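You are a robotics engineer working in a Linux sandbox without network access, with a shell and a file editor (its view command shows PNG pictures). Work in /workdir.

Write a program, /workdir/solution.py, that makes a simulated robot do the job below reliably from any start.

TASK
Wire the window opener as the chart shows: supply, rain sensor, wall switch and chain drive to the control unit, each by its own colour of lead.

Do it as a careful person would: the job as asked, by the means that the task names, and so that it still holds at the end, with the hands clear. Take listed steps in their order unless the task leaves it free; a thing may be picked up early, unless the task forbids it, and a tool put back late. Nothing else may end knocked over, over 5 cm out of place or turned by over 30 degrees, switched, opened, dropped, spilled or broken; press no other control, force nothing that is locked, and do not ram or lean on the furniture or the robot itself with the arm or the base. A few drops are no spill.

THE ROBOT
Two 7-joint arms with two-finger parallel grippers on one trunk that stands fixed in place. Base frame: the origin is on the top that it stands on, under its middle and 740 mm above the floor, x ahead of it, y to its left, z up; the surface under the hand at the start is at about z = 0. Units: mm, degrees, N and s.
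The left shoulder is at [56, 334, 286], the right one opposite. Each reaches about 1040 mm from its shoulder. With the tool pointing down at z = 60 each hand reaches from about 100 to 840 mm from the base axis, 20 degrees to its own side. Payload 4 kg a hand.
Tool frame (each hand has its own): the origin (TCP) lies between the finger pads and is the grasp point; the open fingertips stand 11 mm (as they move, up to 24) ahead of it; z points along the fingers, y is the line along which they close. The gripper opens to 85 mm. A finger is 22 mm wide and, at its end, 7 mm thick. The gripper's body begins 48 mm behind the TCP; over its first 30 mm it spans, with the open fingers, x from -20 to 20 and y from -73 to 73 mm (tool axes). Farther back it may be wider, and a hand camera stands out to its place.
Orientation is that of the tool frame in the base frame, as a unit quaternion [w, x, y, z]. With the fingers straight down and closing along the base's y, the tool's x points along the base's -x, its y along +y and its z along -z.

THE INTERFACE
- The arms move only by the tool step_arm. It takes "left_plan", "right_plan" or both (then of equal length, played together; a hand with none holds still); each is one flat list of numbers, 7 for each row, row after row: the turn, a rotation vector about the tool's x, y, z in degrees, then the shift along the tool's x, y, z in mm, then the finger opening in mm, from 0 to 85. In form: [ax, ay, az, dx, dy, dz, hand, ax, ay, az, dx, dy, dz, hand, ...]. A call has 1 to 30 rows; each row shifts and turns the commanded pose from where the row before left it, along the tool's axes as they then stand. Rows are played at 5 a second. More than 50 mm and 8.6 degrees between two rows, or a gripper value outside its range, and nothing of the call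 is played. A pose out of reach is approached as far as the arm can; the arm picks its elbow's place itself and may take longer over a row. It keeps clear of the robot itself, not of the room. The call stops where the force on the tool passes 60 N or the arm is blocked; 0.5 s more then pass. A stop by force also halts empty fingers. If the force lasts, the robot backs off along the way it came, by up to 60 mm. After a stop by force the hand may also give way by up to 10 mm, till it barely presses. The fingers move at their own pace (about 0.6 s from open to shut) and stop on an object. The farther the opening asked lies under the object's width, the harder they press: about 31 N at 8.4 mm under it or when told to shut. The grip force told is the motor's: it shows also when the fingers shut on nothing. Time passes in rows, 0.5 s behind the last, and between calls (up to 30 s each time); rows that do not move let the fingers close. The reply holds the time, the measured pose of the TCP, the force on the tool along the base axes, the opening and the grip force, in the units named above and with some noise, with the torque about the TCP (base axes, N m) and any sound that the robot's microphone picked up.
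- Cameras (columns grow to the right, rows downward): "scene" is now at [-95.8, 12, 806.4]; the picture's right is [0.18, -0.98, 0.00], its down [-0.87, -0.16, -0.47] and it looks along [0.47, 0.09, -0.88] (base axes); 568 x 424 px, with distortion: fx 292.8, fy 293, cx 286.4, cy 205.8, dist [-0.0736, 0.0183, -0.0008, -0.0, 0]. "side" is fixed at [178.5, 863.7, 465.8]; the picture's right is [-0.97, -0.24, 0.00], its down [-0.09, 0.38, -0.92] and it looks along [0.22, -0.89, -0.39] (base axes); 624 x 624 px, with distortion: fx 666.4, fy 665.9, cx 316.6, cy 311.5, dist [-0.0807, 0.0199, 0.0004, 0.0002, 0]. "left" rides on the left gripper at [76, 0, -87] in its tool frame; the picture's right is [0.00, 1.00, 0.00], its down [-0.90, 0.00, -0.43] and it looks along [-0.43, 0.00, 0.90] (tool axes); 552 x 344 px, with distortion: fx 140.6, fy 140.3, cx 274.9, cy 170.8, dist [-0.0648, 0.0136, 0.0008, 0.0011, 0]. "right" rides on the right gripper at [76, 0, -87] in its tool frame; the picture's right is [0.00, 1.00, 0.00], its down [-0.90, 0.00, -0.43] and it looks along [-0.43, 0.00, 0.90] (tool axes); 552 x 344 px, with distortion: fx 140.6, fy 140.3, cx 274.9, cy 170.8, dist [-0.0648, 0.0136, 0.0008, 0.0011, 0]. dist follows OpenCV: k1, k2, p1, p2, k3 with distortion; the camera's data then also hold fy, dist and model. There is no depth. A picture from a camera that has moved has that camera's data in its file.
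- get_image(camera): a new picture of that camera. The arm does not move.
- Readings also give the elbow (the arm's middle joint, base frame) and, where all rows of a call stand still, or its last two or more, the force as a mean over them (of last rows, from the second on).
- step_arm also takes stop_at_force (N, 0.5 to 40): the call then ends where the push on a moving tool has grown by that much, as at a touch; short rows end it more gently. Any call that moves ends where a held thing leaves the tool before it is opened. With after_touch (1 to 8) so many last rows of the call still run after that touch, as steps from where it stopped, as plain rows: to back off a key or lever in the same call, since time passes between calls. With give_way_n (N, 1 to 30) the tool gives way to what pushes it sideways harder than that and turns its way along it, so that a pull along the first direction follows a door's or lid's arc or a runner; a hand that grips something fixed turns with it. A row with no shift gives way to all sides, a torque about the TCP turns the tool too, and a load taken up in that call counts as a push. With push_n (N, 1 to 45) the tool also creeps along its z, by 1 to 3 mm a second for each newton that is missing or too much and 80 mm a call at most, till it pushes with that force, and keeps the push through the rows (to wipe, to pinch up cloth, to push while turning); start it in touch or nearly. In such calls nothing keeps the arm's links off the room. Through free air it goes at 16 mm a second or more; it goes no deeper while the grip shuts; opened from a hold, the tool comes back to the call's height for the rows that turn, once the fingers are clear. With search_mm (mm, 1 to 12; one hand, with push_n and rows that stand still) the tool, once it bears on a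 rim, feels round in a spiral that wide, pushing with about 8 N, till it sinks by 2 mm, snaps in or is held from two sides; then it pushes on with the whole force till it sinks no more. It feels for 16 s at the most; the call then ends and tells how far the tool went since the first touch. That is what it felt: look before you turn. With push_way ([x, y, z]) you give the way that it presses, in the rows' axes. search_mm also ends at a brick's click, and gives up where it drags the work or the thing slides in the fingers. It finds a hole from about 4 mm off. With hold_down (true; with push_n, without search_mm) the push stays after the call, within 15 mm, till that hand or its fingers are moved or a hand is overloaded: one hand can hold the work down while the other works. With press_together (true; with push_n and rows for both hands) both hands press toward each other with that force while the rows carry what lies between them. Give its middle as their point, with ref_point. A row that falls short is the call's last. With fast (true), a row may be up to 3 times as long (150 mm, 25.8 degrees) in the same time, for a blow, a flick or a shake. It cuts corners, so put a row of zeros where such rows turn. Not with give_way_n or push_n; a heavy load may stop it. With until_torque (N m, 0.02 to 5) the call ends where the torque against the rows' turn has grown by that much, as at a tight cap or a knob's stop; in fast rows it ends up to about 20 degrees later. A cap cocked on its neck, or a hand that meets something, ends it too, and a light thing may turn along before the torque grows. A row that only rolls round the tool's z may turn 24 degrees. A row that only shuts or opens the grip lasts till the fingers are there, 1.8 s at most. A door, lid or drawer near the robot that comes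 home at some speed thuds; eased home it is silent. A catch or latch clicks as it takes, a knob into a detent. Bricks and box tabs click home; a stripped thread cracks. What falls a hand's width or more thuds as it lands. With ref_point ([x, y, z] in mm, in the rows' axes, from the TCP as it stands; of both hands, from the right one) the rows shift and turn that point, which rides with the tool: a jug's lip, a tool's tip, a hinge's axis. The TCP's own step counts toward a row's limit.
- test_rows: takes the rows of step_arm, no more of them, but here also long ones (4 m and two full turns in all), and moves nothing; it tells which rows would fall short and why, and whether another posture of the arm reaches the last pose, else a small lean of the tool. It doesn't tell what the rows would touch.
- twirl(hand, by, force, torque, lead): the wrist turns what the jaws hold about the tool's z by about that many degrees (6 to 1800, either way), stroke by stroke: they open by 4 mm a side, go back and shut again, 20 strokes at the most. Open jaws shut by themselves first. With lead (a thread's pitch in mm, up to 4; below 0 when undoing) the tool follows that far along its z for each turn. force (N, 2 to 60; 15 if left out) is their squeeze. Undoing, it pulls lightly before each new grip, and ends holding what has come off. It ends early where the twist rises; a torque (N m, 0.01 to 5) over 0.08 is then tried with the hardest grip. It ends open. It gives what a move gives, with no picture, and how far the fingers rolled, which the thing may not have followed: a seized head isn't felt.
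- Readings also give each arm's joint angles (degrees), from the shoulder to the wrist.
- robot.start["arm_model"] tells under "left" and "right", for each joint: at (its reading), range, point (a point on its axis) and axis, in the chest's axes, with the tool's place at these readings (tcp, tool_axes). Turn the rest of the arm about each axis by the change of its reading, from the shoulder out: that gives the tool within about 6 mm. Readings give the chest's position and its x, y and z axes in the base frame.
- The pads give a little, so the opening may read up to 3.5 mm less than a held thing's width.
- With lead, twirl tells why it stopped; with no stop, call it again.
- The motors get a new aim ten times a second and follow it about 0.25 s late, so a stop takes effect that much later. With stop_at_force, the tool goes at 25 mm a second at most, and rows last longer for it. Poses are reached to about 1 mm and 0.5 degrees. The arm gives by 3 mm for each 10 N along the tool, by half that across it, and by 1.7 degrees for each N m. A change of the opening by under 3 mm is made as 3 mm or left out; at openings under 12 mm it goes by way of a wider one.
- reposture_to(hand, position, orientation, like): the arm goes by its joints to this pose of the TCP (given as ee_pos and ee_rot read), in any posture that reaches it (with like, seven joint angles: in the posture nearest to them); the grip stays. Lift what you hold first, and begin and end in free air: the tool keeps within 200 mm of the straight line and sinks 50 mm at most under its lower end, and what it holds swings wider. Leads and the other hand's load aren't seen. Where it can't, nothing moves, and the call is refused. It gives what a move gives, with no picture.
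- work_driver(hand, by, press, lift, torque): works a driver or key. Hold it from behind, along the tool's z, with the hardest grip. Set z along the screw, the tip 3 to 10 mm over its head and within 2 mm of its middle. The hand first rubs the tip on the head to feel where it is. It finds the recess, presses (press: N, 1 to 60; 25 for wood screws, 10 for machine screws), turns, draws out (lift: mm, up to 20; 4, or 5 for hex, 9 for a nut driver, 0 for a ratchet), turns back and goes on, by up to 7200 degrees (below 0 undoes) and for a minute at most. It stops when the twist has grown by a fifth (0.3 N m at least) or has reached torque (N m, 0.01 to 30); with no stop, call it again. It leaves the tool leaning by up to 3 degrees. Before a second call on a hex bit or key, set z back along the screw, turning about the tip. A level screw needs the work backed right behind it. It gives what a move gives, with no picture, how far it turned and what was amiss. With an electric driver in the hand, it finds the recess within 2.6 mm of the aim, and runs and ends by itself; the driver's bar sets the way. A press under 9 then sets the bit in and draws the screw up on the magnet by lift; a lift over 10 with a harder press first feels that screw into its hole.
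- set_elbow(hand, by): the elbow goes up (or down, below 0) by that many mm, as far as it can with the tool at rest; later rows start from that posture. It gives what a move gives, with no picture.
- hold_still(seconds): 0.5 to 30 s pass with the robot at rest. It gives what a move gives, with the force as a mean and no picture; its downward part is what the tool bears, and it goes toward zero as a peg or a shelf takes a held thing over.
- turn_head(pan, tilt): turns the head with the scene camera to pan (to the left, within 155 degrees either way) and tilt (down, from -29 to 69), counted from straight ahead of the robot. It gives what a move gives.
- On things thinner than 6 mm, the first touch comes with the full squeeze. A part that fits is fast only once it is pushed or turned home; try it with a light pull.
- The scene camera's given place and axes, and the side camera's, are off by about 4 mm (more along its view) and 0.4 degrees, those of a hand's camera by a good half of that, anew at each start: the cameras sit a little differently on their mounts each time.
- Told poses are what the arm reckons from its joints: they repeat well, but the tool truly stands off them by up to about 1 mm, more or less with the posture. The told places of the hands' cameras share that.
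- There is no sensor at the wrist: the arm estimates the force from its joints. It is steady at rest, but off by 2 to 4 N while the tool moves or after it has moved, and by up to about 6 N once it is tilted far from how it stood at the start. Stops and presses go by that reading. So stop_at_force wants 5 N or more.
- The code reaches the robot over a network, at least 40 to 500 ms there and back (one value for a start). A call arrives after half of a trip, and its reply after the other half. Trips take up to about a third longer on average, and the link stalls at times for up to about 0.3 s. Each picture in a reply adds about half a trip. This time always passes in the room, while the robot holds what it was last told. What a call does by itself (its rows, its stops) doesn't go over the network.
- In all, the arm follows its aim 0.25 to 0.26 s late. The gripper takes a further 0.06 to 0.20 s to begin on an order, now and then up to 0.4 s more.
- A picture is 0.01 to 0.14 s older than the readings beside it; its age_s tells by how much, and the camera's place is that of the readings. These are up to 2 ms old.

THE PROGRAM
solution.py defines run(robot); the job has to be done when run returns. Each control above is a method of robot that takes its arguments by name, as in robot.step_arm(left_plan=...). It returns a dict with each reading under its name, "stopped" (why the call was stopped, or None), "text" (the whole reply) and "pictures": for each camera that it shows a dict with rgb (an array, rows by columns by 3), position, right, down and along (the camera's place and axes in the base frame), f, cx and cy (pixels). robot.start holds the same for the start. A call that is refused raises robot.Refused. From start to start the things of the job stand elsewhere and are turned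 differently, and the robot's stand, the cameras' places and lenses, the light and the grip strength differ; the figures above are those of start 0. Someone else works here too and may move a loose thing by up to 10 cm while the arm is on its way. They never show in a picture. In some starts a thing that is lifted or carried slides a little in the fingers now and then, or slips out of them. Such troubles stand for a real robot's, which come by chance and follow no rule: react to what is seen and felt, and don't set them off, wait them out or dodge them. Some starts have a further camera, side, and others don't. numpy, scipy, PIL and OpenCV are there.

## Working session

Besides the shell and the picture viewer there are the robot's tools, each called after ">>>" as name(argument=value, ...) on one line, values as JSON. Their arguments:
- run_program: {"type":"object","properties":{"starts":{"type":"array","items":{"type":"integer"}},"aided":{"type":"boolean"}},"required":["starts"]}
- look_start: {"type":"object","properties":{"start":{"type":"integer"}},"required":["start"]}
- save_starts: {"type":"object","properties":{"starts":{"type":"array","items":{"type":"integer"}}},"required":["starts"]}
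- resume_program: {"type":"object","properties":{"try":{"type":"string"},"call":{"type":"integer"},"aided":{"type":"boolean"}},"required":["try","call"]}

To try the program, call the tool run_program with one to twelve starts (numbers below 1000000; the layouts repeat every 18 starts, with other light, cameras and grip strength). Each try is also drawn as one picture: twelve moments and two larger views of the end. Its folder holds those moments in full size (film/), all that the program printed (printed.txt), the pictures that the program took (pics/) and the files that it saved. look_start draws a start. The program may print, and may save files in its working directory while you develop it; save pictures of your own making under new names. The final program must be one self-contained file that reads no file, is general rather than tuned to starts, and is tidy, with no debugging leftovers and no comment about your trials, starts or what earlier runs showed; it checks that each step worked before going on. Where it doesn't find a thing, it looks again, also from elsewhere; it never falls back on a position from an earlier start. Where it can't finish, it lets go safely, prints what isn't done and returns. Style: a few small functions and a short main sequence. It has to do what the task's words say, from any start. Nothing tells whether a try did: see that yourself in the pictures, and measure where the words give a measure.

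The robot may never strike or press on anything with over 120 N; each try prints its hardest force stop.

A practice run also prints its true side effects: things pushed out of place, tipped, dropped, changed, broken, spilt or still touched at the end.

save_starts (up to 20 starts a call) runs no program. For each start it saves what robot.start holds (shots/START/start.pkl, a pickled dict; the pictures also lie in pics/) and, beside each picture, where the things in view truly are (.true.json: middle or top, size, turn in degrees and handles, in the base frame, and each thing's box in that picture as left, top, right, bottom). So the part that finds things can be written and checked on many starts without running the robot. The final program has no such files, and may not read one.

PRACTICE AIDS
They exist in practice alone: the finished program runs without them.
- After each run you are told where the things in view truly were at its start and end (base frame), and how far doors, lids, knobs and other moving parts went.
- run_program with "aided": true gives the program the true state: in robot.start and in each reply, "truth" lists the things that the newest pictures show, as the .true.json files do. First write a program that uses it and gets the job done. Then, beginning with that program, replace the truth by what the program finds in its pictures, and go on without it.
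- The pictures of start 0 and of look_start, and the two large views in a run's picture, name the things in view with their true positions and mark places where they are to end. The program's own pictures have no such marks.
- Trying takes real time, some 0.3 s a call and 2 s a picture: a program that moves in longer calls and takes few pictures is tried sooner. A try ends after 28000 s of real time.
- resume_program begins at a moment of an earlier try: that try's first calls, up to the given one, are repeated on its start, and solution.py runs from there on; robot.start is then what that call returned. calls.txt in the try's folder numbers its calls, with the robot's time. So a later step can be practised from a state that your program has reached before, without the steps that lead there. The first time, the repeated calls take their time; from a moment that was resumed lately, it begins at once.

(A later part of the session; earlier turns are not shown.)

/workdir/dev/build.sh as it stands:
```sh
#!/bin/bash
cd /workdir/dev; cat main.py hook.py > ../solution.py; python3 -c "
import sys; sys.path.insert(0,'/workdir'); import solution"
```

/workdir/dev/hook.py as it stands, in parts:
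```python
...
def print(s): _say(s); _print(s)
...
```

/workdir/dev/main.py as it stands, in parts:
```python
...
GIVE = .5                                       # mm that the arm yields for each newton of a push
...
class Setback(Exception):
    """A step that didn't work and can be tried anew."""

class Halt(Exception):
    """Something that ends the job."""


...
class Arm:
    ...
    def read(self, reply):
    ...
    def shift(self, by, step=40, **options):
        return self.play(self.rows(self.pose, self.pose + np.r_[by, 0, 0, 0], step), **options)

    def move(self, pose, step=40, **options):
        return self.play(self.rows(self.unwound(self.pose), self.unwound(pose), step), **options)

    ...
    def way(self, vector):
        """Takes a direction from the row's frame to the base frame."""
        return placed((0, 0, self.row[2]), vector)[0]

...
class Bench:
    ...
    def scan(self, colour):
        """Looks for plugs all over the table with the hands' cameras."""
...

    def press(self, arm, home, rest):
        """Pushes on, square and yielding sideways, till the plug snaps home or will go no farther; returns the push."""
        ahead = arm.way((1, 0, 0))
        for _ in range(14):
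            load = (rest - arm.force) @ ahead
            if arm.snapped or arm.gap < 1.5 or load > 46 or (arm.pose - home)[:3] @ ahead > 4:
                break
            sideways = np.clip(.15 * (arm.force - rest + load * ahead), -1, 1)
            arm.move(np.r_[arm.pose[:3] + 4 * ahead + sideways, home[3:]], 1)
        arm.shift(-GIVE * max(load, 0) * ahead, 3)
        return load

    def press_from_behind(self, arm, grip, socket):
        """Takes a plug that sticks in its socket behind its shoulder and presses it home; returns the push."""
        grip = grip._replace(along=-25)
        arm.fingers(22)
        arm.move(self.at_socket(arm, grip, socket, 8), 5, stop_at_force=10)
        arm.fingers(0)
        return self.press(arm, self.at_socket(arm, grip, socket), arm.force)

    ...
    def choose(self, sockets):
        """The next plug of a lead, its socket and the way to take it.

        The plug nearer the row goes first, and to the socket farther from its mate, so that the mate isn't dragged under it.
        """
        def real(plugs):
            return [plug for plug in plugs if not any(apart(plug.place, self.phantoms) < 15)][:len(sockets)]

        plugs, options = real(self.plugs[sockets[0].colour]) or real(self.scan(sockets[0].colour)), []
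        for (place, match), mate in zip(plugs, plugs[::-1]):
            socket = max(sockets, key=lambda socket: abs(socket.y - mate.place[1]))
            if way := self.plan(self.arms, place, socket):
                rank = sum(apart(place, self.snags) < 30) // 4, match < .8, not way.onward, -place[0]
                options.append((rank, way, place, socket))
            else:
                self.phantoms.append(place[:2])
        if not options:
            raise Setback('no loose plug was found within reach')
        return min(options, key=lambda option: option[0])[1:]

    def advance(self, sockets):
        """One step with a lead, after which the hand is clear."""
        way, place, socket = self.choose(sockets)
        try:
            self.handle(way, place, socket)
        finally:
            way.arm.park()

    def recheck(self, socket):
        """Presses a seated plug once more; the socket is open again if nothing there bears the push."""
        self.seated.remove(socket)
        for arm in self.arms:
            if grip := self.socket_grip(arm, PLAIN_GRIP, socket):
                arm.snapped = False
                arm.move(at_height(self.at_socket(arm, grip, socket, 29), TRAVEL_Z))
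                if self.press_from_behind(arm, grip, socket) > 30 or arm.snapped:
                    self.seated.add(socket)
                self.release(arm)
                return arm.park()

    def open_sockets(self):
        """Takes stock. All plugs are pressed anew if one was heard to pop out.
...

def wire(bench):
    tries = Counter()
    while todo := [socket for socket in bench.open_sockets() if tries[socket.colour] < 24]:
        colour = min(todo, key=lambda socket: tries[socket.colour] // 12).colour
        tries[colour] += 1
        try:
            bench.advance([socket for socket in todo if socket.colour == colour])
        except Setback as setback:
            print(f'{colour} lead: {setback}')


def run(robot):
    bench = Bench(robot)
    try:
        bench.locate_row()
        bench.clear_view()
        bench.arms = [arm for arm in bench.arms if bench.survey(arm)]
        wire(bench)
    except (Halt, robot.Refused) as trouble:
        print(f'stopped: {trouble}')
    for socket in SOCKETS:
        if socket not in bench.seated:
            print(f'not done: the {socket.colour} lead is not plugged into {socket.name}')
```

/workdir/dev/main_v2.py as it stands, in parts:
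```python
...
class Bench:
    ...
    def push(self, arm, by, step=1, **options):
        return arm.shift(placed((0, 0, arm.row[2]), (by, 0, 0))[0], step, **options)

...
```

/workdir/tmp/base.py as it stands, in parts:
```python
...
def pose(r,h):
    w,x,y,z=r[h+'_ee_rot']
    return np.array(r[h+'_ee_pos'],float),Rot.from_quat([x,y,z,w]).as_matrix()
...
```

```bash
cd /workdir; wc runs/019_start12/log.txt; sed -n 1,150p runs/019_start12/log.txt | cut -c1-230
```

```text
  708 11402 52554 runs/019_start12/log.txt
1 t496 step_ r n14 [419. -10.1 135.2 0.1 -0.4 12.1] F[1 -1 -1] g24.1
2 t499 step_ r n10 [416.8 -8.7 57.3 0. 0.2 12. ] F[0 0 0] g24.1
3 t500 step_ r n1 [416.6 -7.7 57. 0. 0.2 12. ] F[0 0 0] g24.1
4 t501 step_ r n1 [417.6 -8.6 57.2 0. 0.2 12. ] F[0 0 0] g24.1
5 t501 step_ r n1 [417.6 -8.6 57.2 0. 0.2 12. ] F[0 0 0] g24.1
6 t503 step_ r n2 [417.4 -9.7 56.9 -0.1 0.1 11.9] F[1 -2 0] g15.3 in[5.5 -0.7 20.5]
7 t504 step_ r n4 [417.3 -9.7 56.8 -0.2 0.1 12.2] F[6 -2 0] g15.3 in[5.5 -0.7 20.4]
8 t506 step_ r n4 [416.2 -9.5 56.7 -0.2 0.1 12.2] F[9 -1 0] g15.3 in[5.6 -0.5 20.3]
9 t507 step_ r n4 [412.6 -9.6 56.8 -0.2 0.1 12.2] F[7 -2 0] g15.3 in[5.2 -0.6 20.4]
10 t508 step_ r n4 [405.9 -9.4 56.8 -0.2 0. 11.8] F[0 0 1] g15.3 in[5.1 -0.4 20.3] heard: pop
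11 t510 step_ r n3 [411.4 -9.5 57. 0.1 -0.2 11.9] F[-2 -2 1] g15.3 in[5.5 -0.6 20.6]
12 t511 step_ r n2 [411.4 -9.5 57.1 0.1 -0.2 11.9] F[1 1 0] g24.1
13 t520 step_ r n25 [412.2 -8.3 250.6 0.1 0.1 12.2] F[1 2 -1] g24.1 stop_at_force
14 t523 step_ r n13 [412.3 -477.6 430.1 -22. -0. -0.2] F[1 0 -1] g29.9 j[-15 10 10 74 -2 97 3]
15 t527 step_ r n13 [417.8 -57.6 134.1 0. 0.1 11.9] F[2 0 0] g24.1
16 t530 step_ r n10 [418. -55.6 57.9 0. 0.1 11.9] F[1 0 0] g24.1
17 t531 step_ r n1 [417.9 -55.8 57.7 0. 0.1 11.9] F[1 0 0] g24.1
18 t532 step_ r n1 [418.2 -56.8 57.7 0.1 -0.4 12.5] F[1 0 0] g24.1
19 t533 step_ r n1 [418.2 -56.5 57.6 -0. -0.3 12.5] F[1 0 0] g24.1
20 t534 step_ r n2 [417.8 -57.6 57.3 -0. -0.5 12.4] F[0 -2 1] g15.3 in[1.9 -0.8 20.2]
21 t535 step_ r n4 [417.7 -57.6 57.2 -0.2 -0.4 12.6] F[4 -2 0] g15.3 in[1.9 -0.8 20.1]
22 t537 step_ r n4 [417.6 -57.5 57.1 -0.3 -0.4 12.9] F[10 -2 0] g15.3 in[2. -0.7 20. ]
23 t538 step_ r n4 [411.2 -57.4 57.3 -0.2 -0.6 12.5] F[2 -2 0] g15.3 in[1.5 -0.6 20.1] heard: pop
24 t540 step_ r n8 [385.4 -56.3 58.2 0.1 0.1 12. ] F[2 2 0] g15.3 in[1.5 -1.3 19.9]
25 t542 step_ r n2 [385.5 -56.2 58.1 0.1 0.1 12. ] F[2 2 0] g24.1
26 t550 step_ r n24 [387.4 -56.6 249.5 0.1 0.2 12. ] F[1 -1 0] g24.1 stop_at_force
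27 t553 step_ r n12 [412.2 -477.6 429. -22.1 -0.1 -0.3] F[1 1 -1] g29.9 j[-11 10 16 74 -3 97 4]
28 t556 step_ l n9 [389.6 298. 135. -0.2 12.3 11.8] F[-1 1 2] g29.9
29 t558 step_ l n2 [388.6 298.3 135. -0.2 12.3 11.8] F[0 0 1] g22.1
30 t562 step_ l n16 [387.9 295.3 56.8 0.4 12.3 12.2] F[0 0 1] g22.1 stop_at_force
31 t563 step_ l n2 [387.8 295.1 56.7 0.2 12. 12.1] F[0 1 1] g6.8 in[32.3 -0.8 26.7]
32 t565 step_ l n5 [387.9 295.6 56.6 0.1 12. 11.8] F[-8 -1 3] g6.8 in[32.4 -0.4 26.3]
33 t566 step_ l n5 [388.1 296.1 56.4 -0.4 12.3 11.3] F[-13 -2 3] g6.8 in[32.5 -0.2 25.7]
34 t568 step_ l n5 [388. 296.2 56. -0.2 12. 11.4] F[-20 -1 6] g6.8 in[32.4 0.1 26.3]
35 t570 step_ l n5 [388. 296.1 55.4 -0.1 12.2 11.5] F[-28 -5 6] g6.8 in[31.5 0. 25.6]
36 t572 step_ l n5 [388. 296.1 55.3 0.2 12.1 11.7] F[-32 -4 4] g6.8 in[31.5 0.1 25.6]
37 t573 step_ l n5 [389. 296.3 54.8 0.2 12.1 11.7] F[-37 -4 3] g7.1 in[30.6 0.2 24.9]
38 t575 step_ l n5 [393.2 296.6 54.6 0.1 11.9 11.9] F[-37 -2 3] g8.5 in[27.6 0.1 23.1]
39 t576 step_ l n5 [394.5 296.3 54.4 -0.3 12.3 11.5] F[-42 0 4] g8.5 in[26.5 -0.3 22.6]
40 t578 step_ l n5 [394.7 296.3 54.4 0.1 12.1 11.4] F[-49 0 5] g8.8 in[26.4 -0.1 22.5]
41 t580 step_ l n9 [394.1 296.1 53.7 0.6 11.6 14.2] F[-4 5 -7] g8.8 in[26.1 -0.3 23.2]
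# press (left,[396.6 296.2 56.8 0. 12. 12. ],[0. 1.4 1.1]) -> 49.0
42 t582 step_ l n2 [394. 296.2 53.4 0.6 11.6 14.2] F[0 1 0] g23.5
43 t584 step_ l n7 [363.7 292.9 58.4 0.3 11.1 15.3] F[0 1 0] g23.5 stop_at_force
44 t592 step_ l n24 [363.6 291.4 251. 0.3 11.2 15.2] F[1 1 1] g23.5 stop_at_force
45 t594 step_ l n7 [409. 478.9 427.9 22.4 -0.5 0. ] F[1 1 0] g29.6 j[-7 9 21 75 -4 97 5]
# recheck (supply) -> None
46 t599 step_ l n18 [388.7 -151.1 134. 0.2 0.1 11.9] F[1 1 -1] g29.6
47 t600 step_ l n2 [388.3 -149.9 135. 0.1 -0. 11.9] F[1 2 1] g21.8 in[16.8 0.2 102.7]
48 t604 step_ l n16 [388.7 -150.3 56.5 0.1 -0. 11.9] F[0 1 1] g21.8 in[32.7 -0.2 25.8] stop_at_force
49 t605 step_ l n2 [388.8 -150.3 56.2 -0.3 0. 11.8] F[1 2 0] g7.1 in[32.7 -0.5 25.4]
50 t606 step_ l n5 [388.7 -151. 55.7 0. 0.2 11.9] F[-5 2 1] g7.1 in[32.8 -0.9 25. ]
51 t608 step_ l n5 [390. -151. 55.5 -0.2 0.3 11.6] F[-10 3 1] g7.1 in[32.7 -1.1 24.6]
52 t610 step_ l n5 [390. -151. 55.5 0. 0.1 11.6] F[-16 4 2] g7.1 in[32.7 -1. 24.6]
53 t611 step_ l n5 [390. -150.8 55.4 -0.1 0. 11.7] F[-20 3 2] g7.1 in[32.7 -0.9 24.5]
54 t613 step_ l n5 [390.1 -150.9 55.6 -0.1 0.1 11.4] F[-26 4 4] g7.1 in[32.7 -0.9 24.5]
55 t614 step_ l n5 [390.1 -150.7 55.4 -0.1 0. 11.6] F[-30 6 4] g7.1 in[32.6 -0.8 24.5]
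56 t616 step_ l n5 [390. -150.6 55.2 -0.2 0.1 11.9] F[-35 8 6] g7.1 in[32.6 -0.7 24.5]
57 t618 step_ l n5 [391.9 -150.4 55.2 -0.4 -0.1 11.8] F[-36 6 4] g8.2 in[30.8 -0.6 24. ]
58 t619 step_ l n5 [393.4 -150.1 54.6 0.1 -0.2 11.8] F[-40 4 4] g8.5 in[29.5 -0.1 23.1]
59 t621 step_ l n5 [394.8 -150.2 54.6 0.5 -0. 11.4] F[-42 5 3] g8.5 in[28.3 0. 22.6]
60 t622 step_ l n5 [394.9 -150.2 54.6 0.7 -0.4 11.4] F[-41 5 3] g8.5 in[28.2 0. 22.6]
61 t625 step_ l n5 [394.8 -150.3 54.7 1. -0.1 11.2] F[0 1 0] g8.5 in[28.3 0.2 22.7] stops so far: 1 / stopped in row 5 (left): the arm was blocked
62 t626 step_ l n5 [394.8 -150.2 54.3 0.1 0.2 11.4] F[-5 2 2] g8.5 in[28.4 -0.1 22.3] stops so far: 1
63 t628 step_ l n5 [394.3 -150.2 53.4 -0.3 0.1 11.9] F[-12 6 2] g8.5 in[28.8 -0.3 21.8] stops so far: 1
64 t629 step_ l n2 [394.3 -150.2 53.3 -0.3 0. 12.1] F[-8 4 2] g8.5 in[28.8 -0.4 21.8] stops so far: 1
# press (left,[396.6 -149.8 57.3 0. 0. 12. ],[0.8 1.5 0.5]) -> 6.1
65 t631 step_ l n2 [394.2 -150.2 53.3 -0.3 0. 12.1] F[0 1 0] g23.5 stops so far: 1
66 t633 step_ l n7 [364.4 -150.6 54.7 -0.3 0. 12.6] F[0 0 0] g23.5 stop_at_force stops so far: 1
67 t641 step_ l n25 [363.9 -149.6 249.4 -0.3 0. 12.6] F[1 1 0] g23.5 stop_at_force stops so far: 1
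68 t646 step_ l n17 [407.5 477.8 425.3 22.3 -0.7 -0. ] F[-1 0 -1] g29.6 j[-2 9 27 76 -5 96 6] stops so far: 1
# recheck (wall switch) -> None
69 t650 step_ l n15 [389.6 -7. 135. 0. 0.3 11.9] F[1 0 1] g29.6 stops so far: 1
70 t652 step_ l n2 [389.5 -7.9 134.8 0. 0.3 11.9] F[1 0 1] g21.8 in[10.6 2.7 102.2] stops so far: 1
71 t656 step_ l n16 [387.8 -8.9 57.1 0.1 -0.2 11.9] F[1 1 2] g21.8 in[28.3 1.1 26.5] stop_at_force stops so far: 1
72 t657 step_ l n2 [387.8 -8.6 56.8 0.2 -0.1 11.9] F[1 1 2] g8.5 in[28.4 0.5 26.2] stops so far: 1
73 t659 step_ l n5 [389. -9.2 57. 0.1 -0.1 11.7] F[-6 2 2] g8.5 in[28.3 -0.2 26.3] stops so far: 1
74 t660 step_ l n5 [389.5 -9.4 56.7 -0.2 0.3 11.5] F[-12 3 3] g8.5 in[27.9 -0.4 25.8] stops so far: 1
75 t662 step_ l n5 [390.1 -9.5 56.5 -0.5 0. 11.4] F[-15 2 3] g8.5 in[28.4 -0.7 25.6] stops so far: 1
76 t664 step_ l n5 [392. -9.9 57. -0. 0. 12. ] F[-18 2 4] g8.5 in[28.1 -0.9 26.4] stops so far: 1
77 t665 step_ l n5 [393.5 -9.8 57.2 -0.1 0.1 11.8] F[-23 4 5] g8.5 in[28.7 -0.8 26.6] heard: snap / stops so far: 1
78 t667 step_ l n4 [393.2 -9.3 57.2 0.1 -0.4 12.9] F[-4 0 -1] g8.5 in[28.5 -0.4 27.2] stops so far: 1
# press (left,[396.6 -8.8 57.3 0. 0. 12. ],[0.8 0.6 1.9]) -> 23.900000000000002
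79 t668 step_ l n2 [393.2 -9.4 57.3 0.1 -0.4 12.9] F[0 2 -1] g24.1 stops so far: 1
80 t670 step_ l n7 [360.3 -8.3 58. 0.1 -0.4 13.4] F[2 1 1] g24.1 stop_at_force stops so far: 1
81 t679 step_ l n25 [360.7 -7.2 250.4 0.1 -0.4 13.4] F[1 1 0] g24.1 stop_at_force stops so far: 1
82 t683 step_ l n13 [407. 477. 428.5 22.7 -0.2 -0.2] F[0 1 0] g29.9 j[6 10 37 75 -6 97 7] stops so far: 1
# recheck (SWITCH) -> None
83 t687 step_ l n13 [388.1 88.2 134.9 0. 0.2 12. ] F[0 2 0] g29.9 stops so far: 1
84 t688 step_ l n2 [387.8 88.5 135.1 0. 0.2 12. ] F[1 2 0] g22.1 stops so far: 1
85 t692 step_ l n16 [388.7 87.3 56.6 0.1 -0.2 11.9] F[0 1 0] g22.1 stop_at_force stops so far: 1
86 t693 step_ l n2 [388.3 86.9 57.4 0.1 -0.2 11.9] F[0 2 1] g6.8 in[31.9 -0.1 26.6] stops so far: 1
87 t695 step_ l n5 [388.4 87.1 57.4 -0.2 -0.1 11.7] F[-8 0 2] g6.8 in[31.9 -0.1 26.4] stops so far: 1
88 t696 step_ l n5 [388.5 86.9 57.4 -0.1 0.4 11.5] F[-15 2 4] g6.8 in[31.9 -0. 26.3] stops so far: 1
89 t698 step_ l n5 [388.5 87. 57.1 -0.5 0.4 11.4] F[-21 0 5] g6.8 in[32. -0.2 25.9] stops so far: 1
90 t700 step_ l n5 [388.4 87. 57. -0.1 0.1 11.6] F[-27 -1 4] g6.8 in[32. -0. 26.] stops so far: 1
91 t701 step_ l n5 [388.6 87. 57.1 0.1 -0.1 11.4] F[-34 0 6] g6.8 in[31.9 0. 25.9] stops so far: 1
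92 t703 step_ l n5 [388.6 86.9 57. -0.1 0.2 11.7] F[-39 0 6] g6.8 in[31.8 -0.1 26. ] stops so far: 1
93 t704 step_ l n5 [391.4 86.9 57.7 -0.4 0.3 11.6] F[-40 0 7] g7.5 in[29. -0.3 26.1] stops so far: 1
94 t706 step_ l n5 [394.8 86.8 60.8 0.2 -0.1 12.1] F[-41 0 11] g4.8 in[24.8 -0.1 28.6] stops so far: 1
95 t708 step_ l n5 [395. 86.7 61.3 0.1 0.2 11.6] F[-42 -2 12] g4.1 in[24.7 -0.1 28.9] stops so far: 1
96 t709 step_ l n5 [395.2 87. 61.5 -0.3 0.5 11.1] F[-44 -4 10] g4.1 in[24.7 0. 28.8] stops so far: 1
97 t711 step_ l n5 [395.2 87. 62. -0.1 0.4 11.4] F[-47 -7 11] g3.7 in[24.5 0.1 29.4] stops so far: 1
98 t713 step_ l n8 [394. 86.8 61.4 0.7 -0.6 14.2] F[-24 5 5] g3.7 in[24.3 -0. 30.3] stops so far: 1
# press (left,[396.6 87.2 57.3 0. 0. 12. ],[-0.3 2.1 0.6]) -> 46.5
99 t715 step_ l n2 [393.4 87. 62. 0.7 -0.6 14.2] F[0 1 0] g24.1 stops so far: 1
100 t718 step_ l n7 [371.8 82.3 62.6 0.7 -1.5 16.3] F[1 0 0] g24.1 stop_at_force stops so far: 1
101 t726 step_ l n24 [371.9 82.9 249.7 0.7 -1.5 16.3] F[0 1 0] g24.1 stop_at_force stops so far: 1
102 t729 step_ l n11 [407.3 479.1 426.3 22.5 -0.7 -0.1] F[1 1 -1] g29.9 j[22 12 60 76 -12 98 14] stops so far: 1
103 t732 repos l n0 [409.2 478. 428.1 22.3 -0.5 -0.3] F[1 0 1] g29.9 j[-23 9 1 74 -1 97 1] stops so far: 1
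# recheck (POWER) -> None
104 t735 step_ l n11 [389.6 186.3 133.6 0. 0.3 11.9] F[1 0 2] g29.9 stops so far: 1
105 t736 step_ l n2 [389.5 186.3 133.5 0. 0.3 11.9] F[0 0 1] g22.1 stops so far: 1
106 t740 step_ l n16 [389.3 185.3 58.2 -0. 0. 12.3] F[-1 2 1] g22.1 stop_at_force stops so far: 1
107 t742 step_ l n2 [389.5 185.4 58.1 0.1 -0. 12.3] F[-1 2 1] g7.1 in[32.4 0.5 27.6] stops so far: 1
108 t743 step_ l n5 [389.7 185.2 58.2 -0.1 0.2 11.6] F[-8 1 3] g7.1 in[32.5 0.2 27.3] stops so far: 1
109 t745 step_ l n5 [389.7 185.3 58.1 -0.4 0.2 11.4] F[-14 -1 6] g7.1 in[32.6 0.1 27.1] stops so far: 1
110 t746 step_ l n5 [389.7 185.3 58. -0.5 -0.2 11.6] F[-20 -1 6] g7.1 in[32.5 -0.1 27.1] stops so far: 1
111 t748 step_ l n5 [389.8 184.9 58.1 0.4 0.4 11.6] F[-27 0 6] g7.1 in[32.4 0.3 27.2] stops so far: 1
112 t750 step_ l n5 [390. 185.1 58.3 0.1 -0.2 11.4] F[-33 -2 5] g7.1 in[32.3 0.1 27.2] stops so far: 1
113 t751 step_ l n5 [394.7 184.8 62.3 -0.2 0.4 11.9] F[-34 0 15] g0.0 in[26.4 -0.1 31.4] stops so far: 1
114 t753 step_ l n6 [393.7 184.6 61.9 0.4 -0.2 13.9] F[-6 3 4] g0.0 in[26.3 -0.2 32.2] stops so far: 1
# press (left,[396.6 185.2 57.3 0. 0. 12. ],[-0.6 1.8 0.6]) -> 33.6
115 t755 step_ l n2 [393.5 184.5 62. 0.4 -0.2 13.8] F[0 1 0] g24.1 stops so far: 1
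116 t757 step_ l n7 [361.2 182.3 61.4 0.5 -0.6 14.4] F[1 1 1] g24.1 stop_at_force stops so far: 1
117 t765 step_ l n24 [359.6 181.6 249.3 0.5 -0.6 14.4] F[-1 0 0] g24.1 stop_at_force stops so far: 1
118 t767 step_ l n9 [409.4 477.6 429.5 22.3 -0.3 0.2] F[-1 -1 0] g29.9 j[-6 9 22 75 -4 97 5] stops so far: 1
# recheck (rain sensor) -> None
119 t772 step_ l n16 [387.8 -56.2 135. -0.2 0. 11.9] F[0 1 -1] g29.9 stops so far: 1
120 t774 step_ l n2 [386.9 -57.3 133.9 -0.2 0. 12. ] F[0 1 -1] g22.1 stops so far: 1
121 t778 step_ l n16 [387.9 -57.8 57.8 -0.2 0. 11.9] F[2 2 1] g22.1 stop_at_force stops so far: 1
122 t779 step_ l n2 [387.9 -57.7 57.8 -0.2 0. 11.9] F[2 2 1] g0.0 in[-6.1 -6.7 48.6] stops so far: 1
123 t780 step_ l n1 [387.9 -57.7 57.8 -0.2 0. 11.9] F[2 2 1] g0.0 in[-6.1 -6.7 48.6] stops so far: 1
# press (left,[396.6 -56.8 57.3 0. 0. 12. ],[1.7 2.1 1.4]) -> 0.0
124 t781 step_ l n2 [387.9 -57.7 57.8 -0.2 0. 11.9] F[2 2 1] g24.1 stops so far: 1
125 t783 step_ l n7 [352.4 -57.3 58.7 -0.2 0. 12. ] F[0 1 0] g24.1 stop_at_force stops so far: 1
126 t792 step_ l n24 [353.7 -57.4 250.1 -0.2 0. 12. ] F[0 1 0] g24.1 stop_at_force stops so far: 1
127 t795 step_ l n15 [408. 478.8 427.9 22.5 -0.4 -0.3] F[0 0 0] g29.9 j[-1 9 28 75 -5 97 6] stops so far: 1
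# recheck (MOTOR) -> None
128 t800 step_ l n20 [390. -255.2 133.3 0. 0.3 11.9] F[0 1 1] g29.9 stops so far: 1
129 t801 step_ l n2 [389.7 -254.8 132.4 0. 0.3 11.8] F[0 1 1] g22.1 stops so far: 1
130 t805 step_ l n16 [389.3 -254.3 56.7 0.1 -0.1 11.8] F[1 0 1] g22.1 stop_at_force stops so far: 1
131 t806 step_ l n2 [388.8 -254.5 56.9 0.1 -0.2 12.3] F[0 1 2] g7.1 in[31.3 0.5 26.2] stops so far: 1
132 t808 step_ l n5 [389. -254.6 57.1 -0. 0. 11.6] F[-6 3 3] g7.1 in[31.4 0.4 25.9] stops so far: 1
133 t809 step_ l n5 [389.1 -254.8 56.8 -0.3 0.1 11.4] F[-10 3 2] g7.1 in[31.5 0. 25.5] stops so far: 1
134 t811 step_ l n5 [389.4 -255.4 56.7 -0.3 0. 11.5] F[-15 4 2] g7.1 in[31.2 -0.6 25.4] stops so far: 1
135 t813 step_ l n5 [389.4 -255.6 56.7 0. 0.3 11.9] F[-19 4 3] g7.1 in[31. -0.5 25.7] stops so far: 1
136 t814 step_ l n5 [389.4 -255.5 56.8 -0.1 0.1 11.7] F[-24 5 4] g7.1 in[31. -0.5 25.6] stops so far: 1
137 t816 step_ l n5 [389.5 -255.6 57. -0.2 -0.1 11.5] F[-27 6 4] g7.1 in[31. -0.8 25.7] stops so far: 1
138 t817 step_ l n5 [389.5 -255.7 57. -0.1 0.1 11.7] F[-33 7 5] g7.1 in[30.9 -0.7 25.8] stops so far: 1
```

```bash
cd /workdir/dev; cp main.py main_v7.py; python3 - <<'EOF'
s = open('main.py').read()
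old = s[s.index('    def press(self, arm, home, rest):'):s.index('    def press_from_behind')]
new = '''    def press(self, arm, home, rest):
        """Pushes on, square and yielding sideways, till the plug snaps home or will go no farther; returns the hardest push."""
        ahead, hardest = arm.way((1, 0, 0)), 0
        for _ in range(14):
            load = (rest - arm.force) @ ahead
            hardest = max(hardest, load)
            if arm.snapped or arm.gap < 1.5 or load > 46 or (arm.pose - home)[:3] @ ahead > 4:
                break
            sideways = np.clip(.15 * (arm.force - rest + load * ahead), -1, 1)
            if not arm.move(np.r_[arm.pose[:3] + 4 * ahead + sideways, home[3:]], 1):
                return hardest
        arm.shift(-GIVE * max(load, 0) * ahead, 3)
        return hardest

'''
s = s.replace(old, new)
s = s.replace('''class Halt(Exception):''', '''class NoPlug(Setback):
    """No loose plug of a lead is to be had."""


class Halt(Exception):''')
s = s.replace("raise Setback('no loose plug was found within reach')", "raise NoPlug('no loose plug was found within reach')")
s = s.replace('''        """Presses a seated plug once more; the socket is open again if nothing there bears the push."""
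        self.seated.remove(socket)
''', '''        """Presses on whatever stands in a socket, which counts as open if nothing there bears the push."""
        self.seated.discard(socket)
''')
old = s[s.index('def wire(bench):'):s.index('def run(robot):')]
new = '''def wire(bench):
    """Takes the leads in their order; one that keeps failing is put off till the others are done."""
    tries = Counter()
    while todo := [socket for socket in bench.open_sockets() if tries[socket.colour] < 24]:
        colour = min(todo, key=lambda socket: tries[socket.colour] // 12).colour
        sockets = [socket for socket in todo if socket.colour == colour]
        tries[colour] += 1
        try:
            bench.advance(sockets)
        except NoPlug as setback:
            print(f'{colour} lead: {setback}')
            tries[colour] += 5
            bench.phantoms.clear()
            for socket in sockets:
                bench.recheck(socket)
        except Setback as setback:
            print(f'{colour} lead: {setback}')


'''
s = s.replace(old, new)
open('main.py', 'w').write(s)
EOF
./build.sh; sed -n 150,260p ../runs/019_start12/log.txt | cut -c1-200 | grep -v step_
```

```text
# press (left,[396.6 -254.8 57.3 0. 0. 12. ],[0.5 0.8 1.5]) -> 16.8
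# recheck (chain drive) -> None
# press (left,[396.6 39.2 57.3 0. 0. 12. ],[0.8 0.2 1.9]) -> 49.5
169 t893 repos l n0 [409.2 477.7 428.4 22.3 -0.4 0. ] F[0 0 0] g29.9 j[-21 9 3 74 -1 97 2] stops so far: 2
# recheck (RAIN) -> None
170 t0 get_i scene red[425, 87, 38] red[425, 300, 38] blu[427, 39, 38] blu[427, 185, 38] yel[427, -150, 38] yel[427, -9, 38] bla[392, -51, 9] bla[425, -255, 38]
# plugs (red) -> ()
# plugs (blue) -> ()
# plugs (yellow) -> ()
# plugs (black) -> ([-37.9 -67.4 20.7] q1.09)
# open_sockets () -> (wall switch,chain drive,MOTOR)
173 t0 get_i left
176 t0 get_i left
179 t0 get_i left
182 t0 get_i left
185 t0 get_i left
188 t0 get_i left
191 t0 get_i left
194 t0 get_i left
197 t0 get_i left
202 t0 get_i right
205 t0 get_i right
208 t0 get_i right
211 t0 get_i right
214 t0 get_i right
217 t0 get_i right
220 t0 get_i right
223 t0 get_i right
226 t979 repos r n0 [412.1 -477.2 429. -21.9 0.1 -0.2] F[0 0 -1] g29.9 j[-23 10 0 73 0 97 1] stops so far: 2
# plugs (yellow) -> ()
# scan (yellow) -> ()
yellow lead: no loose plug was found within reach
227 t0 get_i scene red[425, 87, 38] red[425, 300, 38] blu[427, 39, 38] blu[427, 185, 38] yel[427, -150, 38] yel[427, -9, 38] bla[392, -51, 9] bla[425, -255, 38]
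# plugs (red) -> ()
# plugs (blue) -> ()
# plugs (yellow) -> ()
# plugs (black) -> ([-38.6 -67.2 21.2] q1.11)
# open_sockets () -> (wall switch,chain drive,MOTOR)
230 t0 get_i left
```

```bash
cd /workdir/dev; python3 - <<'EOF'
s = open('main.py').read()
s = s.replace('''            bench.phantoms.clear()
''', '')
s = s.replace('''or real(self.scan(sockets[0].colour)), []
''', '''or real(self.scan(sockets[0].colour)), []
        if not plugs:
            self.phantoms.clear()
            raise NoPlug('no loose plug was found')
''')
s = s.replace("raise NoPlug('no loose plug was found within reach')", "raise Setback('no loose plug is within reach')")
s = s.replace('"""No loose plug of a lead is to be had."""', '"""No loose plug of a lead is to be seen."""')
open('main.py', 'w').write(s)
EOF
./build.sh; cp main.py main_v8.py
```

```text
(no output)
```

>>> run_program(starts=[5,10,15,2,7,11,13,16,17,23,27,32], aided=true)

```text
start 5: the program ran to its end; ended at 647 s after 273 calls; force stops 0; side effects: none; picture: runs/020_start5/film.png
truly, at the start (base frame, mm): red lead middle [315.0, -225.0, 3.0]; red plug middle [434.0, -166.0, 8.0], turned 34.0 degrees; red plug middle [405.0, -127.0, 8.0], turned 39.0 degrees; blue lead middle [399.0, -5.0, 3.0]; blue plug middle [533.0, -28.0, 8.0], turned 18.0 degrees; blue plug middle [532.0, 20.0, 8.0], turned -9.0 degrees; yellow lead middle [769.0, 16.0, 3.0]; yellow plug middle [651.0, -48.0, 8.0], turned 18.0 degrees; yellow plug middle [635.0, -3.0, 8.0], turned 23.0 degrees; black lead middle [722.0, -117.0, 3.0]; black plug middle [602.0, -175.0, 8.0], turned -5.0 degrees; black plug middle [589.0, -129.0, 8.0], turned 19.0 degrees
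truly, at the end (base frame, mm): red lead middle [353.0, -44.0, 16.0]; red plug middle [462.0, 74.0, 38.0], turned -122.0 degrees; red plug middle [250.0, 75.0, 38.0], turned -42.0 degrees; blue lead middle [436.0, -51.0, 16.0]; blue plug middle [511.0, 77.0, 38.0], turned -121.0 degrees; blue plug middle [365.0, 76.0, 38.0], turned -29.0 degrees; yellow lead middle [685.0, 19.0, 18.0]; yellow plug middle [700.0, 77.0, 38.0], turned 2.0 degrees; yellow plug middle [559.0, 77.0, 38.0], turned 4.0 degrees; black lead middle [706.0, -46.0, 18.0]; black plug middle [606.0, 75.0, 38.0], turned 1.0 degrees; black plug middle [805.0, 75.0, 38.0], turned 0.0 degrees

start 10: the program ran to its end; ended at 599 s after 266 calls; force stops 0; side effects: none; picture: runs/020_start10/film.png
truly, at the start (base frame, mm): red lead middle [139.0, 119.0, 3.0]; red plug middle [166.0, -11.0, 8.0], turned -60.0 degrees; red plug middle [210.0, 7.0, 8.0], turned 100.0 degrees; blue lead middle [384.0, 229.0, 3.0]; blue plug middle [341.0, 101.0, 8.0], turned -81.0 degrees; blue plug middle [388.0, 94.0, 8.0], turned -108.0 degrees; yellow lead middle [324.0, -133.0, 3.0]; yellow plug middle [320.0, 4.0, 8.0], turned -98.0 degrees; yellow plug middle [366.0, -8.0, 8.0], turned 82.0 degrees; black lead middle [274.0, -275.0, 3.0]; black plug middle [229.0, -150.0, 8.0], turned -101.0 degrees; black plug middle [277.0, -142.0, 8.0], turned -77.0 degrees
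truly, at the end (base frame, mm): red lead middle [338.0, 157.0, 32.0]; red plug middle [424.0, 86.0, 39.0], turned -34.0 degrees; red plug middle [425.0, 300.0, 38.0], turned -90.0 degrees; blue lead middle [310.0, 113.0, 18.0]; blue plug middle [427.0, 185.0, 38.0], turned 109.0 degrees; blue plug middle [427.0, 39.0, 38.0], turned 157.0 degrees; yellow lead middle [318.0, -127.0, 19.0]; yellow plug middle [426.0, -9.0, 38.0], turned 51.0 degrees; yellow plug middle [427.0, -150.0, 38.0], turned 18.0 degrees; black lead middle [304.0, -155.0, 17.0]; black plug middle [425.0, -57.0, 38.0], turned 16.0 degrees; black plug middle [423.0, -255.0, 38.0], turned 3.0 degrees

start 15: the program ran to its end; ended at 658 s after 269 calls; force stops 0; side effects: none; picture: runs/020_start15/film.png
truly, at the start (base frame, mm): red lead middle [188.0, 260.0, 3.0]; red plug middle [167.0, 129.0, 8.0], turned -92.0 degrees; red plug middle [215.0, 130.0, 8.0], turned -87.0 degrees; blue lead middle [321.0, 279.0, 3.0]; blue plug middle [346.0, 146.0, 8.0], turned -52.0 degrees; blue plug middle [391.0, 163.0, 8.0], turned -79.0 degrees; yellow lead middle [364.0, -263.0, 3.0]; yellow plug middle [355.0, -128.0, 8.0], turned -100.0 degrees; yellow plug middle [403.0, -133.0, 8.0], turned -92.0 degrees; black lead middle [304.0, -56.0, 3.0]; black plug middle [242.0, 56.0, 8.0], turned -79.0 degrees; black plug middle [284.0, 79.0, 8.0], turned 104.0 degrees
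truly, at the end (base frame, mm): red lead middle [341.0, 203.0, 38.0]; red plug middle [424.0, 137.0, 39.0], turned -10.0 degrees; red plug middle [425.0, 350.0, 38.0], turned -90.0 degrees; blue lead middle [299.0, 164.0, 17.0]; blue plug middle [427.0, 89.0, 38.0], turned -131.0 degrees; blue plug middle [427.0, 235.0, 38.0], turned 146.0 degrees; yellow lead middle [369.0, -85.0, 18.0]; yellow plug middle [427.0, -100.0, 38.0], turned 30.0 degrees; yellow plug middle [427.0, 41.0, 38.0], turned -71.0 degrees; black lead middle [304.0, -99.0, 17.0]; black plug middle [425.0, -7.0, 38.0], turned 70.0 degrees; black plug middle [424.0, -205.0, 37.0], turned 1.0 degrees

start 2: the program ran to its end; ended at 623 s after 267 calls; force stops 0; side effects: none; picture: runs/020_start2/film.png
truly, at the start (base frame, mm): red lead middle [210.0, 164.0, 3.0]; red plug middle [235.0, 33.0, 8.0], turned -72.0 degrees; red plug middle [279.0, 51.0, 8.0], turned -67.0 degrees; blue lead middle [375.0, 249.0, 3.0]; blue plug middle [336.0, 119.0, 8.0], turned -79.0 degrees; blue plug middle [384.0, 114.0, 8.0], turned -106.0 degrees; yellow lead middle [354.0, -184.0, 3.0]; yellow plug middle [321.0, -53.0, 8.0], turned -87.0 degrees; yellow plug middle [369.0, -49.0, 8.0], turned -82.0 degrees; black lead middle [207.0, -292.0, 3.0]; black plug middle [216.0, -159.0, 8.0], turned -125.0 degrees; black plug middle [263.0, -171.0, 8.0], turned -101.0 degrees
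truly, at the end (base frame, mm): red lead middle [306.0, 195.0, 17.0]; red plug middle [424.0, 87.0, 38.0], turned 166.0 degrees; red plug middle [425.0, 300.0, 38.0], turned -91.0 degrees; blue lead middle [321.0, 137.0, 20.0]; blue plug middle [427.0, 185.0, 38.0], turned 175.0 degrees; blue plug middle [427.0, 39.0, 38.0], turned 111.0 degrees; yellow lead middle [320.0, -129.0, 18.0]; yellow plug middle [427.0, -9.0, 38.0], turned -30.0 degrees; yellow plug middle [426.0, -150.0, 38.0], turned -46.0 degrees; black lead middle [304.0, -155.0, 16.0]; black plug middle [423.0, -57.0, 38.0], turned -14.0 degrees; black plug middle [425.0, -255.0, 38.0], turned 24.0 degrees

start 7: the program ran to its end; ended at 1291 s after 493 calls; force stops 0; side effects: none; picture: runs/020_start7/film.png
truly, at the start (base frame, mm): red lead middle [172.0, 239.0, 3.0]; red plug middle [173.0, 107.0, 8.0], turned -82.0 degrees; red plug middle [220.0, 116.0, 8.0], turned -78.0 degrees; blue lead middle [376.0, 256.0, 3.0]; blue plug middle [311.0, 140.0, 8.0], turned -105.0 degrees; blue plug middle [355.0, 120.0, 8.0], turned -129.0 degrees; yellow lead middle [400.0, -223.0, 3.0]; yellow plug middle [342.0, -106.0, 8.0], turned -69.0 degrees; yellow plug middle [386.0, -86.0, 8.0], turned 5.0 degrees; black lead middle [279.0, -82.0, 3.0]; black plug middle [310.0, 47.0, 8.0], turned -134.0 degrees; black plug middle [354.0, 28.0, 8.0], turned -111.0 degrees
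truly, at the end (base frame, mm): red lead middle [306.0, 193.0, 16.0]; red plug middle [425.0, 87.0, 38.0], turned -174.0 degrees; red plug middle [425.0, 300.0, 38.0], turned -120.0 degrees; blue lead middle [361.0, 164.0, 21.0]; blue plug middle [427.0, 185.0, 38.0], turned -134.0 degrees; blue plug middle [427.0, 39.0, 38.0], turned -102.0 degrees; yellow lead middle [319.0, -99.0, 18.0]; yellow plug middle [427.0, -150.0, 38.0], turned 85.0 degrees; yellow plug middle [427.0, -9.0, 38.0], turned 86.0 degrees; black lead middle [307.0, -174.0, 21.0]; black plug middle [425.0, -255.0, 38.0], turned 25.0 degrees; black plug middle [426.0, -117.0, 12.0], turned 131.0 degrees
black lead: the hand cannot get at the plug
black lead: the hand cannot get at the plug
black lead: the hand cannot get at the plug
black lead: the hand cannot get at the plug
black lead: the hand cannot get at the plug
black lead: the hand cannot get at the plug
black lead: the hand cannot get at the plug
black lead: the hand cannot get at the plug
black lead: the hand cannot get at the plug
black lead: the hand cannot get at the plug
black lead: the hand cannot get at the plug
black lead: the hand cannot get at the plug
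black lead: no loose plug is within reach
black lead: no loose plug was found
black lead: the hand cannot get at the plug
black lead: the hand cannot get at the plug
black lead: the hand cannot get at the plug
black lead: no loose plug is within reach
not done: the black lead is not plugged into MOTOR

start 11: the program ran to its end; ended at 684 s after 270 calls; force stops 0; side effects: none; picture: runs/020_start11/film.png
truly, at the start (base frame, mm): red lead middle [232.0, 215.0, 4.0]; red plug middle [172.0, 95.0, 8.0], turned -32.0 degrees; red plug middle [218.0, 84.0, 8.0], turned -83.0 degrees; blue lead middle [277.0, 216.0, 4.0]; blue plug middle [333.0, 90.0, 8.0], turned -138.0 degrees; blue plug middle [372.0, 124.0, 8.0], turned -154.0 degrees; yellow lead middle [380.0, -176.0, 3.0]; yellow plug middle [310.0, -63.0, 8.0], turned -62.0 degrees; yellow plug middle [353.0, -42.0, 8.0], turned -22.0 degrees; black lead middle [242.0, -120.0, 3.0]; black plug middle [161.0, -14.0, 8.0], turned 55.0 degrees; black plug middle [204.0, 7.0, 8.0], turned -77.0 degrees; tape roll middle [670.0, -520.0, 20.0], turned -90.0 degrees
truly, at the end (base frame, mm): red lead middle [332.0, 156.0, 37.0]; red plug middle [424.0, 87.0, 39.0], turned -39.0 degrees; red plug middle [425.0, 300.0, 38.0], turned -90.0 degrees; blue lead middle [299.0, 113.0, 17.0]; blue plug middle [427.0, 39.0, 38.0], turned -169.0 degrees; blue plug middle [427.0, 185.0, 38.0], turned 176.0 degrees; yellow lead middle [299.0, -87.0, 18.0]; yellow plug middle [427.0, -9.0, 38.0], turned 77.0 degrees; yellow plug middle [427.0, -150.0, 38.0], turned 35.0 degrees; black lead middle [303.0, -157.0, 18.0]; black plug middle [424.0, -57.0, 38.0], turned -173.0 degrees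; black plug middle [425.0, -255.0, 38.0], turned 2.0 degrees

start 13: the program ran to its end; ended at 605 s after 279 calls; force stops 0; side effects: none; picture: runs/020_start13/film.png
truly, at the start (base frame, mm): red lead middle [254.0, 167.0, 3.0]; red plug middle [196.0, 47.0, 8.0], turned 154.0 degrees; red plug middle [242.0, 36.0, 8.0], turned -166.0 degrees; blue lead middle [265.0, 253.0, 4.0]; blue plug middle [291.0, 121.0, 8.0], turned -62.0 degrees; blue plug middle [337.0, 138.0, 8.0], turned 58.0 degrees; yellow lead middle [400.0, -269.0, 3.0]; yellow plug middle [337.0, -157.0, 8.0], turned -67.0 degrees; yellow plug middle [378.0, -132.0, 8.0], turned 28.0 degrees; black lead middle [258.0, -277.0, 3.0]; black plug middle [231.0, -147.0, 8.0], turned -109.0 degrees; black plug middle [279.0, -146.0, 8.0], turned -86.0 degrees
truly, at the end (base frame, mm): red lead middle [308.0, 202.0, 16.0]; red plug middle [425.0, 87.0, 38.0], turned -151.0 degrees; red plug middle [425.0, 300.0, 38.0], turned -92.0 degrees; blue lead middle [331.0, 149.0, 20.0]; blue plug middle [427.0, 185.0, 38.0], turned 167.0 degrees; blue plug middle [427.0, 39.0, 38.0], turned -106.0 degrees; yellow lead middle [377.0, -156.0, 30.0]; yellow plug middle [427.0, -150.0, 38.0], turned 74.0 degrees; yellow plug middle [427.0, -9.0, 38.0], turned 74.0 degrees; black lead middle [304.0, -156.0, 17.0]; black plug middle [425.0, -57.0, 38.0], turned 36.0 degrees; black plug middle [424.0, -255.0, 37.0], turned 3.0 degrees

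start 16: the program ran to its end; ended at 568 s after 252 calls; force stops 0; side effects: none; picture: runs/020_start16/film.png
truly, at the start (base frame, mm): red lead middle [276.0, 210.0, 3.0]; red plug middle [229.0, 86.0, 8.0], turned -103.0 degrees; red plug middle [276.0, 77.0, 8.0], turned -98.0 degrees; blue lead middle [397.0, 254.0, 3.0]; blue plug middle [334.0, 141.0, 8.0], turned -106.0 degrees; blue plug middle [376.0, 118.0, 8.0], turned 178.0 degrees; yellow lead middle [313.0, -194.0, 3.0]; yellow plug middle [347.0, -61.0, 8.0], turned -64.0 degrees; yellow plug middle [389.0, -84.0, 8.0], turned -157.0 degrees; black lead middle [284.0, -279.0, 4.0]; black plug middle [202.0, -166.0, 8.0], turned 129.0 degrees; black plug middle [256.0, -155.0, 8.0], turned -59.0 degrees
truly, at the end (base frame, mm): red lead middle [305.0, 191.0, 17.0]; red plug middle [425.0, 87.0, 38.0], turned -137.0 degrees; red plug middle [424.0, 300.0, 38.0], turned -95.0 degrees; blue lead middle [316.0, 131.0, 20.0]; blue plug middle [427.0, 185.0, 38.0], turned -175.0 degrees; blue plug middle [427.0, 39.0, 38.0], turned -90.0 degrees; yellow lead middle [299.0, -78.0, 15.0]; yellow plug middle [425.0, -9.0, 38.0], turned 21.0 degrees; yellow plug middle [427.0, -150.0, 38.0], turned -18.0 degrees; black lead middle [371.0, -172.0, 22.0]; black plug middle [425.0, -255.0, 38.0], turned -58.0 degrees; black plug middle [424.0, -57.0, 37.0], turned 4.0 degrees

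start 17: the program ran to its end; ended at 658 s after 258 calls; force stops 0; side effects: none; picture: runs/020_start17/film.png
truly, at the start (base frame, mm): red lead middle [239.0, 297.0, 3.0]; red plug middle [200.0, 170.0, 8.0], turned -99.0 degrees; red plug middle [248.0, 165.0, 8.0], turned -95.0 degrees; blue lead middle [310.0, 250.0, 3.0]; blue plug middle [302.0, 115.0, 8.0], turned -66.0 degrees; blue plug middle [349.0, 120.0, 8.0], turned -93.0 degrees; yellow lead middle [282.0, -147.0, 3.0]; yellow plug middle [300.0, -13.0, 8.0], turned -108.0 degrees; yellow plug middle [346.0, -28.0, 8.0], turned -103.0 degrees; black lead middle [216.0, -40.0, 3.0]; black plug middle [189.0, 90.0, 8.0], turned 93.0 degrees; black plug middle [237.0, 91.0, 8.0], turned 90.0 degrees
truly, at the end (base frame, mm): red lead middle [305.0, 295.0, 16.0]; red plug middle [424.0, 187.0, 37.0], turned -160.0 degrees; red plug middle [425.0, 400.0, 38.0], turned -90.0 degrees; blue lead middle [299.0, 215.0, 17.0]; blue plug middle [427.0, 139.0, 38.0], turned 52.0 degrees; blue plug middle [427.0, 285.0, 38.0], turned -91.0 degrees; yellow lead middle [316.0, 9.0, 18.0]; yellow plug middle [427.0, -50.0, 38.0], turned 11.0 degrees; yellow plug middle [427.0, 91.0, 38.0], turned -41.0 degrees; black lead middle [303.0, -56.0, 17.0]; black plug middle [425.0, 43.0, 38.0], turned 45.0 degrees; black plug middle [424.0, -155.0, 37.0], turned 8.0 degrees

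start 23: the program ran to its end; ended at 631 s after 246 calls; force stops 0; side effects: none; picture: runs/020_start23/film.png
truly, at the start (base frame, mm): red lead middle [315.0, -225.0, 3.0]; red plug middle [434.0, -166.0, 8.0], turned 34.0 degrees; red plug middle [405.0, -127.0, 8.0], turned 39.0 degrees; blue lead middle [399.0, -5.0, 3.0]; blue plug middle [533.0, -28.0, 8.0], turned 18.0 degrees; blue plug middle [532.0, 20.0, 8.0], turned -9.0 degrees; yellow lead middle [769.0, 16.0, 3.0]; yellow plug middle [651.0, -48.0, 8.0], turned 18.0 degrees; yellow plug middle [635.0, -3.0, 8.0], turned 23.0 degrees; black lead middle [722.0, -117.0, 3.0]; black plug middle [602.0, -175.0, 8.0], turned -5.0 degrees; black plug middle [589.0, -129.0, 8.0], turned 19.0 degrees
truly, at the end (base frame, mm): red lead middle [353.0, -44.0, 16.0]; red plug middle [463.0, 75.0, 38.0], turned -82.0 degrees; red plug middle [250.0, 75.0, 38.0], turned -127.0 degrees; blue lead middle [435.0, -51.0, 17.0]; blue plug middle [511.0, 77.0, 38.0], turned -158.0 degrees; blue plug middle [365.0, 77.0, 38.0], turned -173.0 degrees; yellow lead middle [684.0, 16.0, 18.0]; yellow plug middle [700.0, 77.0, 38.0], turned 1.0 degrees; yellow plug middle [559.0, 76.0, 38.0], turned 122.0 degrees; black lead middle [707.0, -46.0, 18.0]; black plug middle [607.0, 74.0, 38.0], turned 66.0 degrees; black plug middle [805.0, 75.0, 38.0], turned 1.0 degrees

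start 27: the program ran to its end; ended at 827 s after 328 calls; force stops 0; side effects: none; picture: runs/020_start27/film.png
truly, at the start (base frame, mm): red lead middle [284.0, 124.0, 4.0]; red plug middle [207.0, 13.0, 8.0], turned 123.0 degrees; red plug middle [253.0, -3.0, 8.0], turned -130.0 degrees; blue lead middle [343.0, 191.0, 4.0]; blue plug middle [354.0, 52.0, 8.0], turned 42.0 degrees; blue plug middle [398.0, 74.0, 8.0], turned -29.0 degrees; yellow lead middle [324.0, -218.0, 3.0]; yellow plug middle [336.0, -83.0, 8.0], turned -106.0 degrees; yellow plug middle [383.0, -96.0, 8.0], turned -101.0 degrees; black lead middle [200.0, -258.0, 3.0]; black plug middle [238.0, -131.0, 8.0], turned -137.0 degrees; black plug middle [281.0, -153.0, 8.0], turned -114.0 degrees
truly, at the end (base frame, mm): red lead middle [356.0, 197.0, 29.0]; red plug middle [424.0, 86.0, 38.0], turned 50.0 degrees; red plug middle [425.0, 300.0, 38.0], turned -88.0 degrees; blue lead middle [366.0, 166.0, 21.0]; blue plug middle [427.0, 185.0, 38.0], turned 73.0 degrees; blue plug middle [427.0, 39.0, 38.0], turned -16.0 degrees; yellow lead middle [390.0, -158.0, 34.0]; yellow plug middle [426.0, -150.0, 38.0], turned 93.0 degrees; yellow plug middle [427.0, -9.0, 38.0], turned 88.0 degrees; black lead middle [303.0, -156.0, 18.0]; black plug middle [424.0, -57.0, 38.0], turned -32.0 degrees; black plug middle [425.0, -255.0, 38.0], turned -88.0 degrees
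blue lead: the plug did not come up with the hand
blue lead: the plug did not snap in

start 32: the program ran to its end; ended at 908 s after 422 calls; force stops 0; side effects: none; picture: runs/020_start32/film.png
truly, at the start (base frame, mm): red lead middle [229.0, 299.0, 3.0]; red plug middle [233.0, 166.0, 8.0], turned -81.0 degrees; red plug middle [280.0, 177.0, 8.0], turned -76.0 degrees; blue lead middle [349.0, 306.0, 3.0]; blue plug middle [356.0, 171.0, 8.0], turned -59.0 degrees; blue plug middle [402.0, 182.0, 8.0], turned -86.0 degrees; yellow lead middle [359.0, -277.0, 3.0]; yellow plug middle [361.0, -142.0, 8.0], turned -101.0 degrees; yellow plug middle [408.0, -151.0, 8.0], turned -96.0 degrees; black lead middle [258.0, -156.0, 3.0]; black plug middle [225.0, -27.0, 8.0], turned -107.0 degrees; black plug middle [273.0, -24.0, 8.0], turned -83.0 degrees
truly, at the end (base frame, mm): red lead middle [314.0, 213.0, 20.0]; red plug middle [423.0, 87.0, 37.0], turned -160.0 degrees; red plug middle [425.0, 300.0, 38.0], turned -179.0 degrees; blue lead middle [371.0, 163.0, 26.0]; blue plug middle [427.0, 185.0, 38.0], turned -90.0 degrees; blue plug middle [426.0, 39.0, 38.0], turned 91.0 degrees; yellow lead middle [324.0, -65.0, 35.0]; yellow plug middle [426.0, -150.0, 38.0], turned 90.0 degrees; yellow plug middle [426.0, -9.0, 38.0], turned 85.0 degrees; black lead middle [303.0, -157.0, 21.0]; black plug middle [425.0, -57.0, 38.0], turned -49.0 degrees; black plug middle [424.0, -255.0, 38.0], turned 20.0 degrees
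blue lead: the plug did not snap in
blue lead: the plug did not snap in
yellow lead: the plug did not snap in
```

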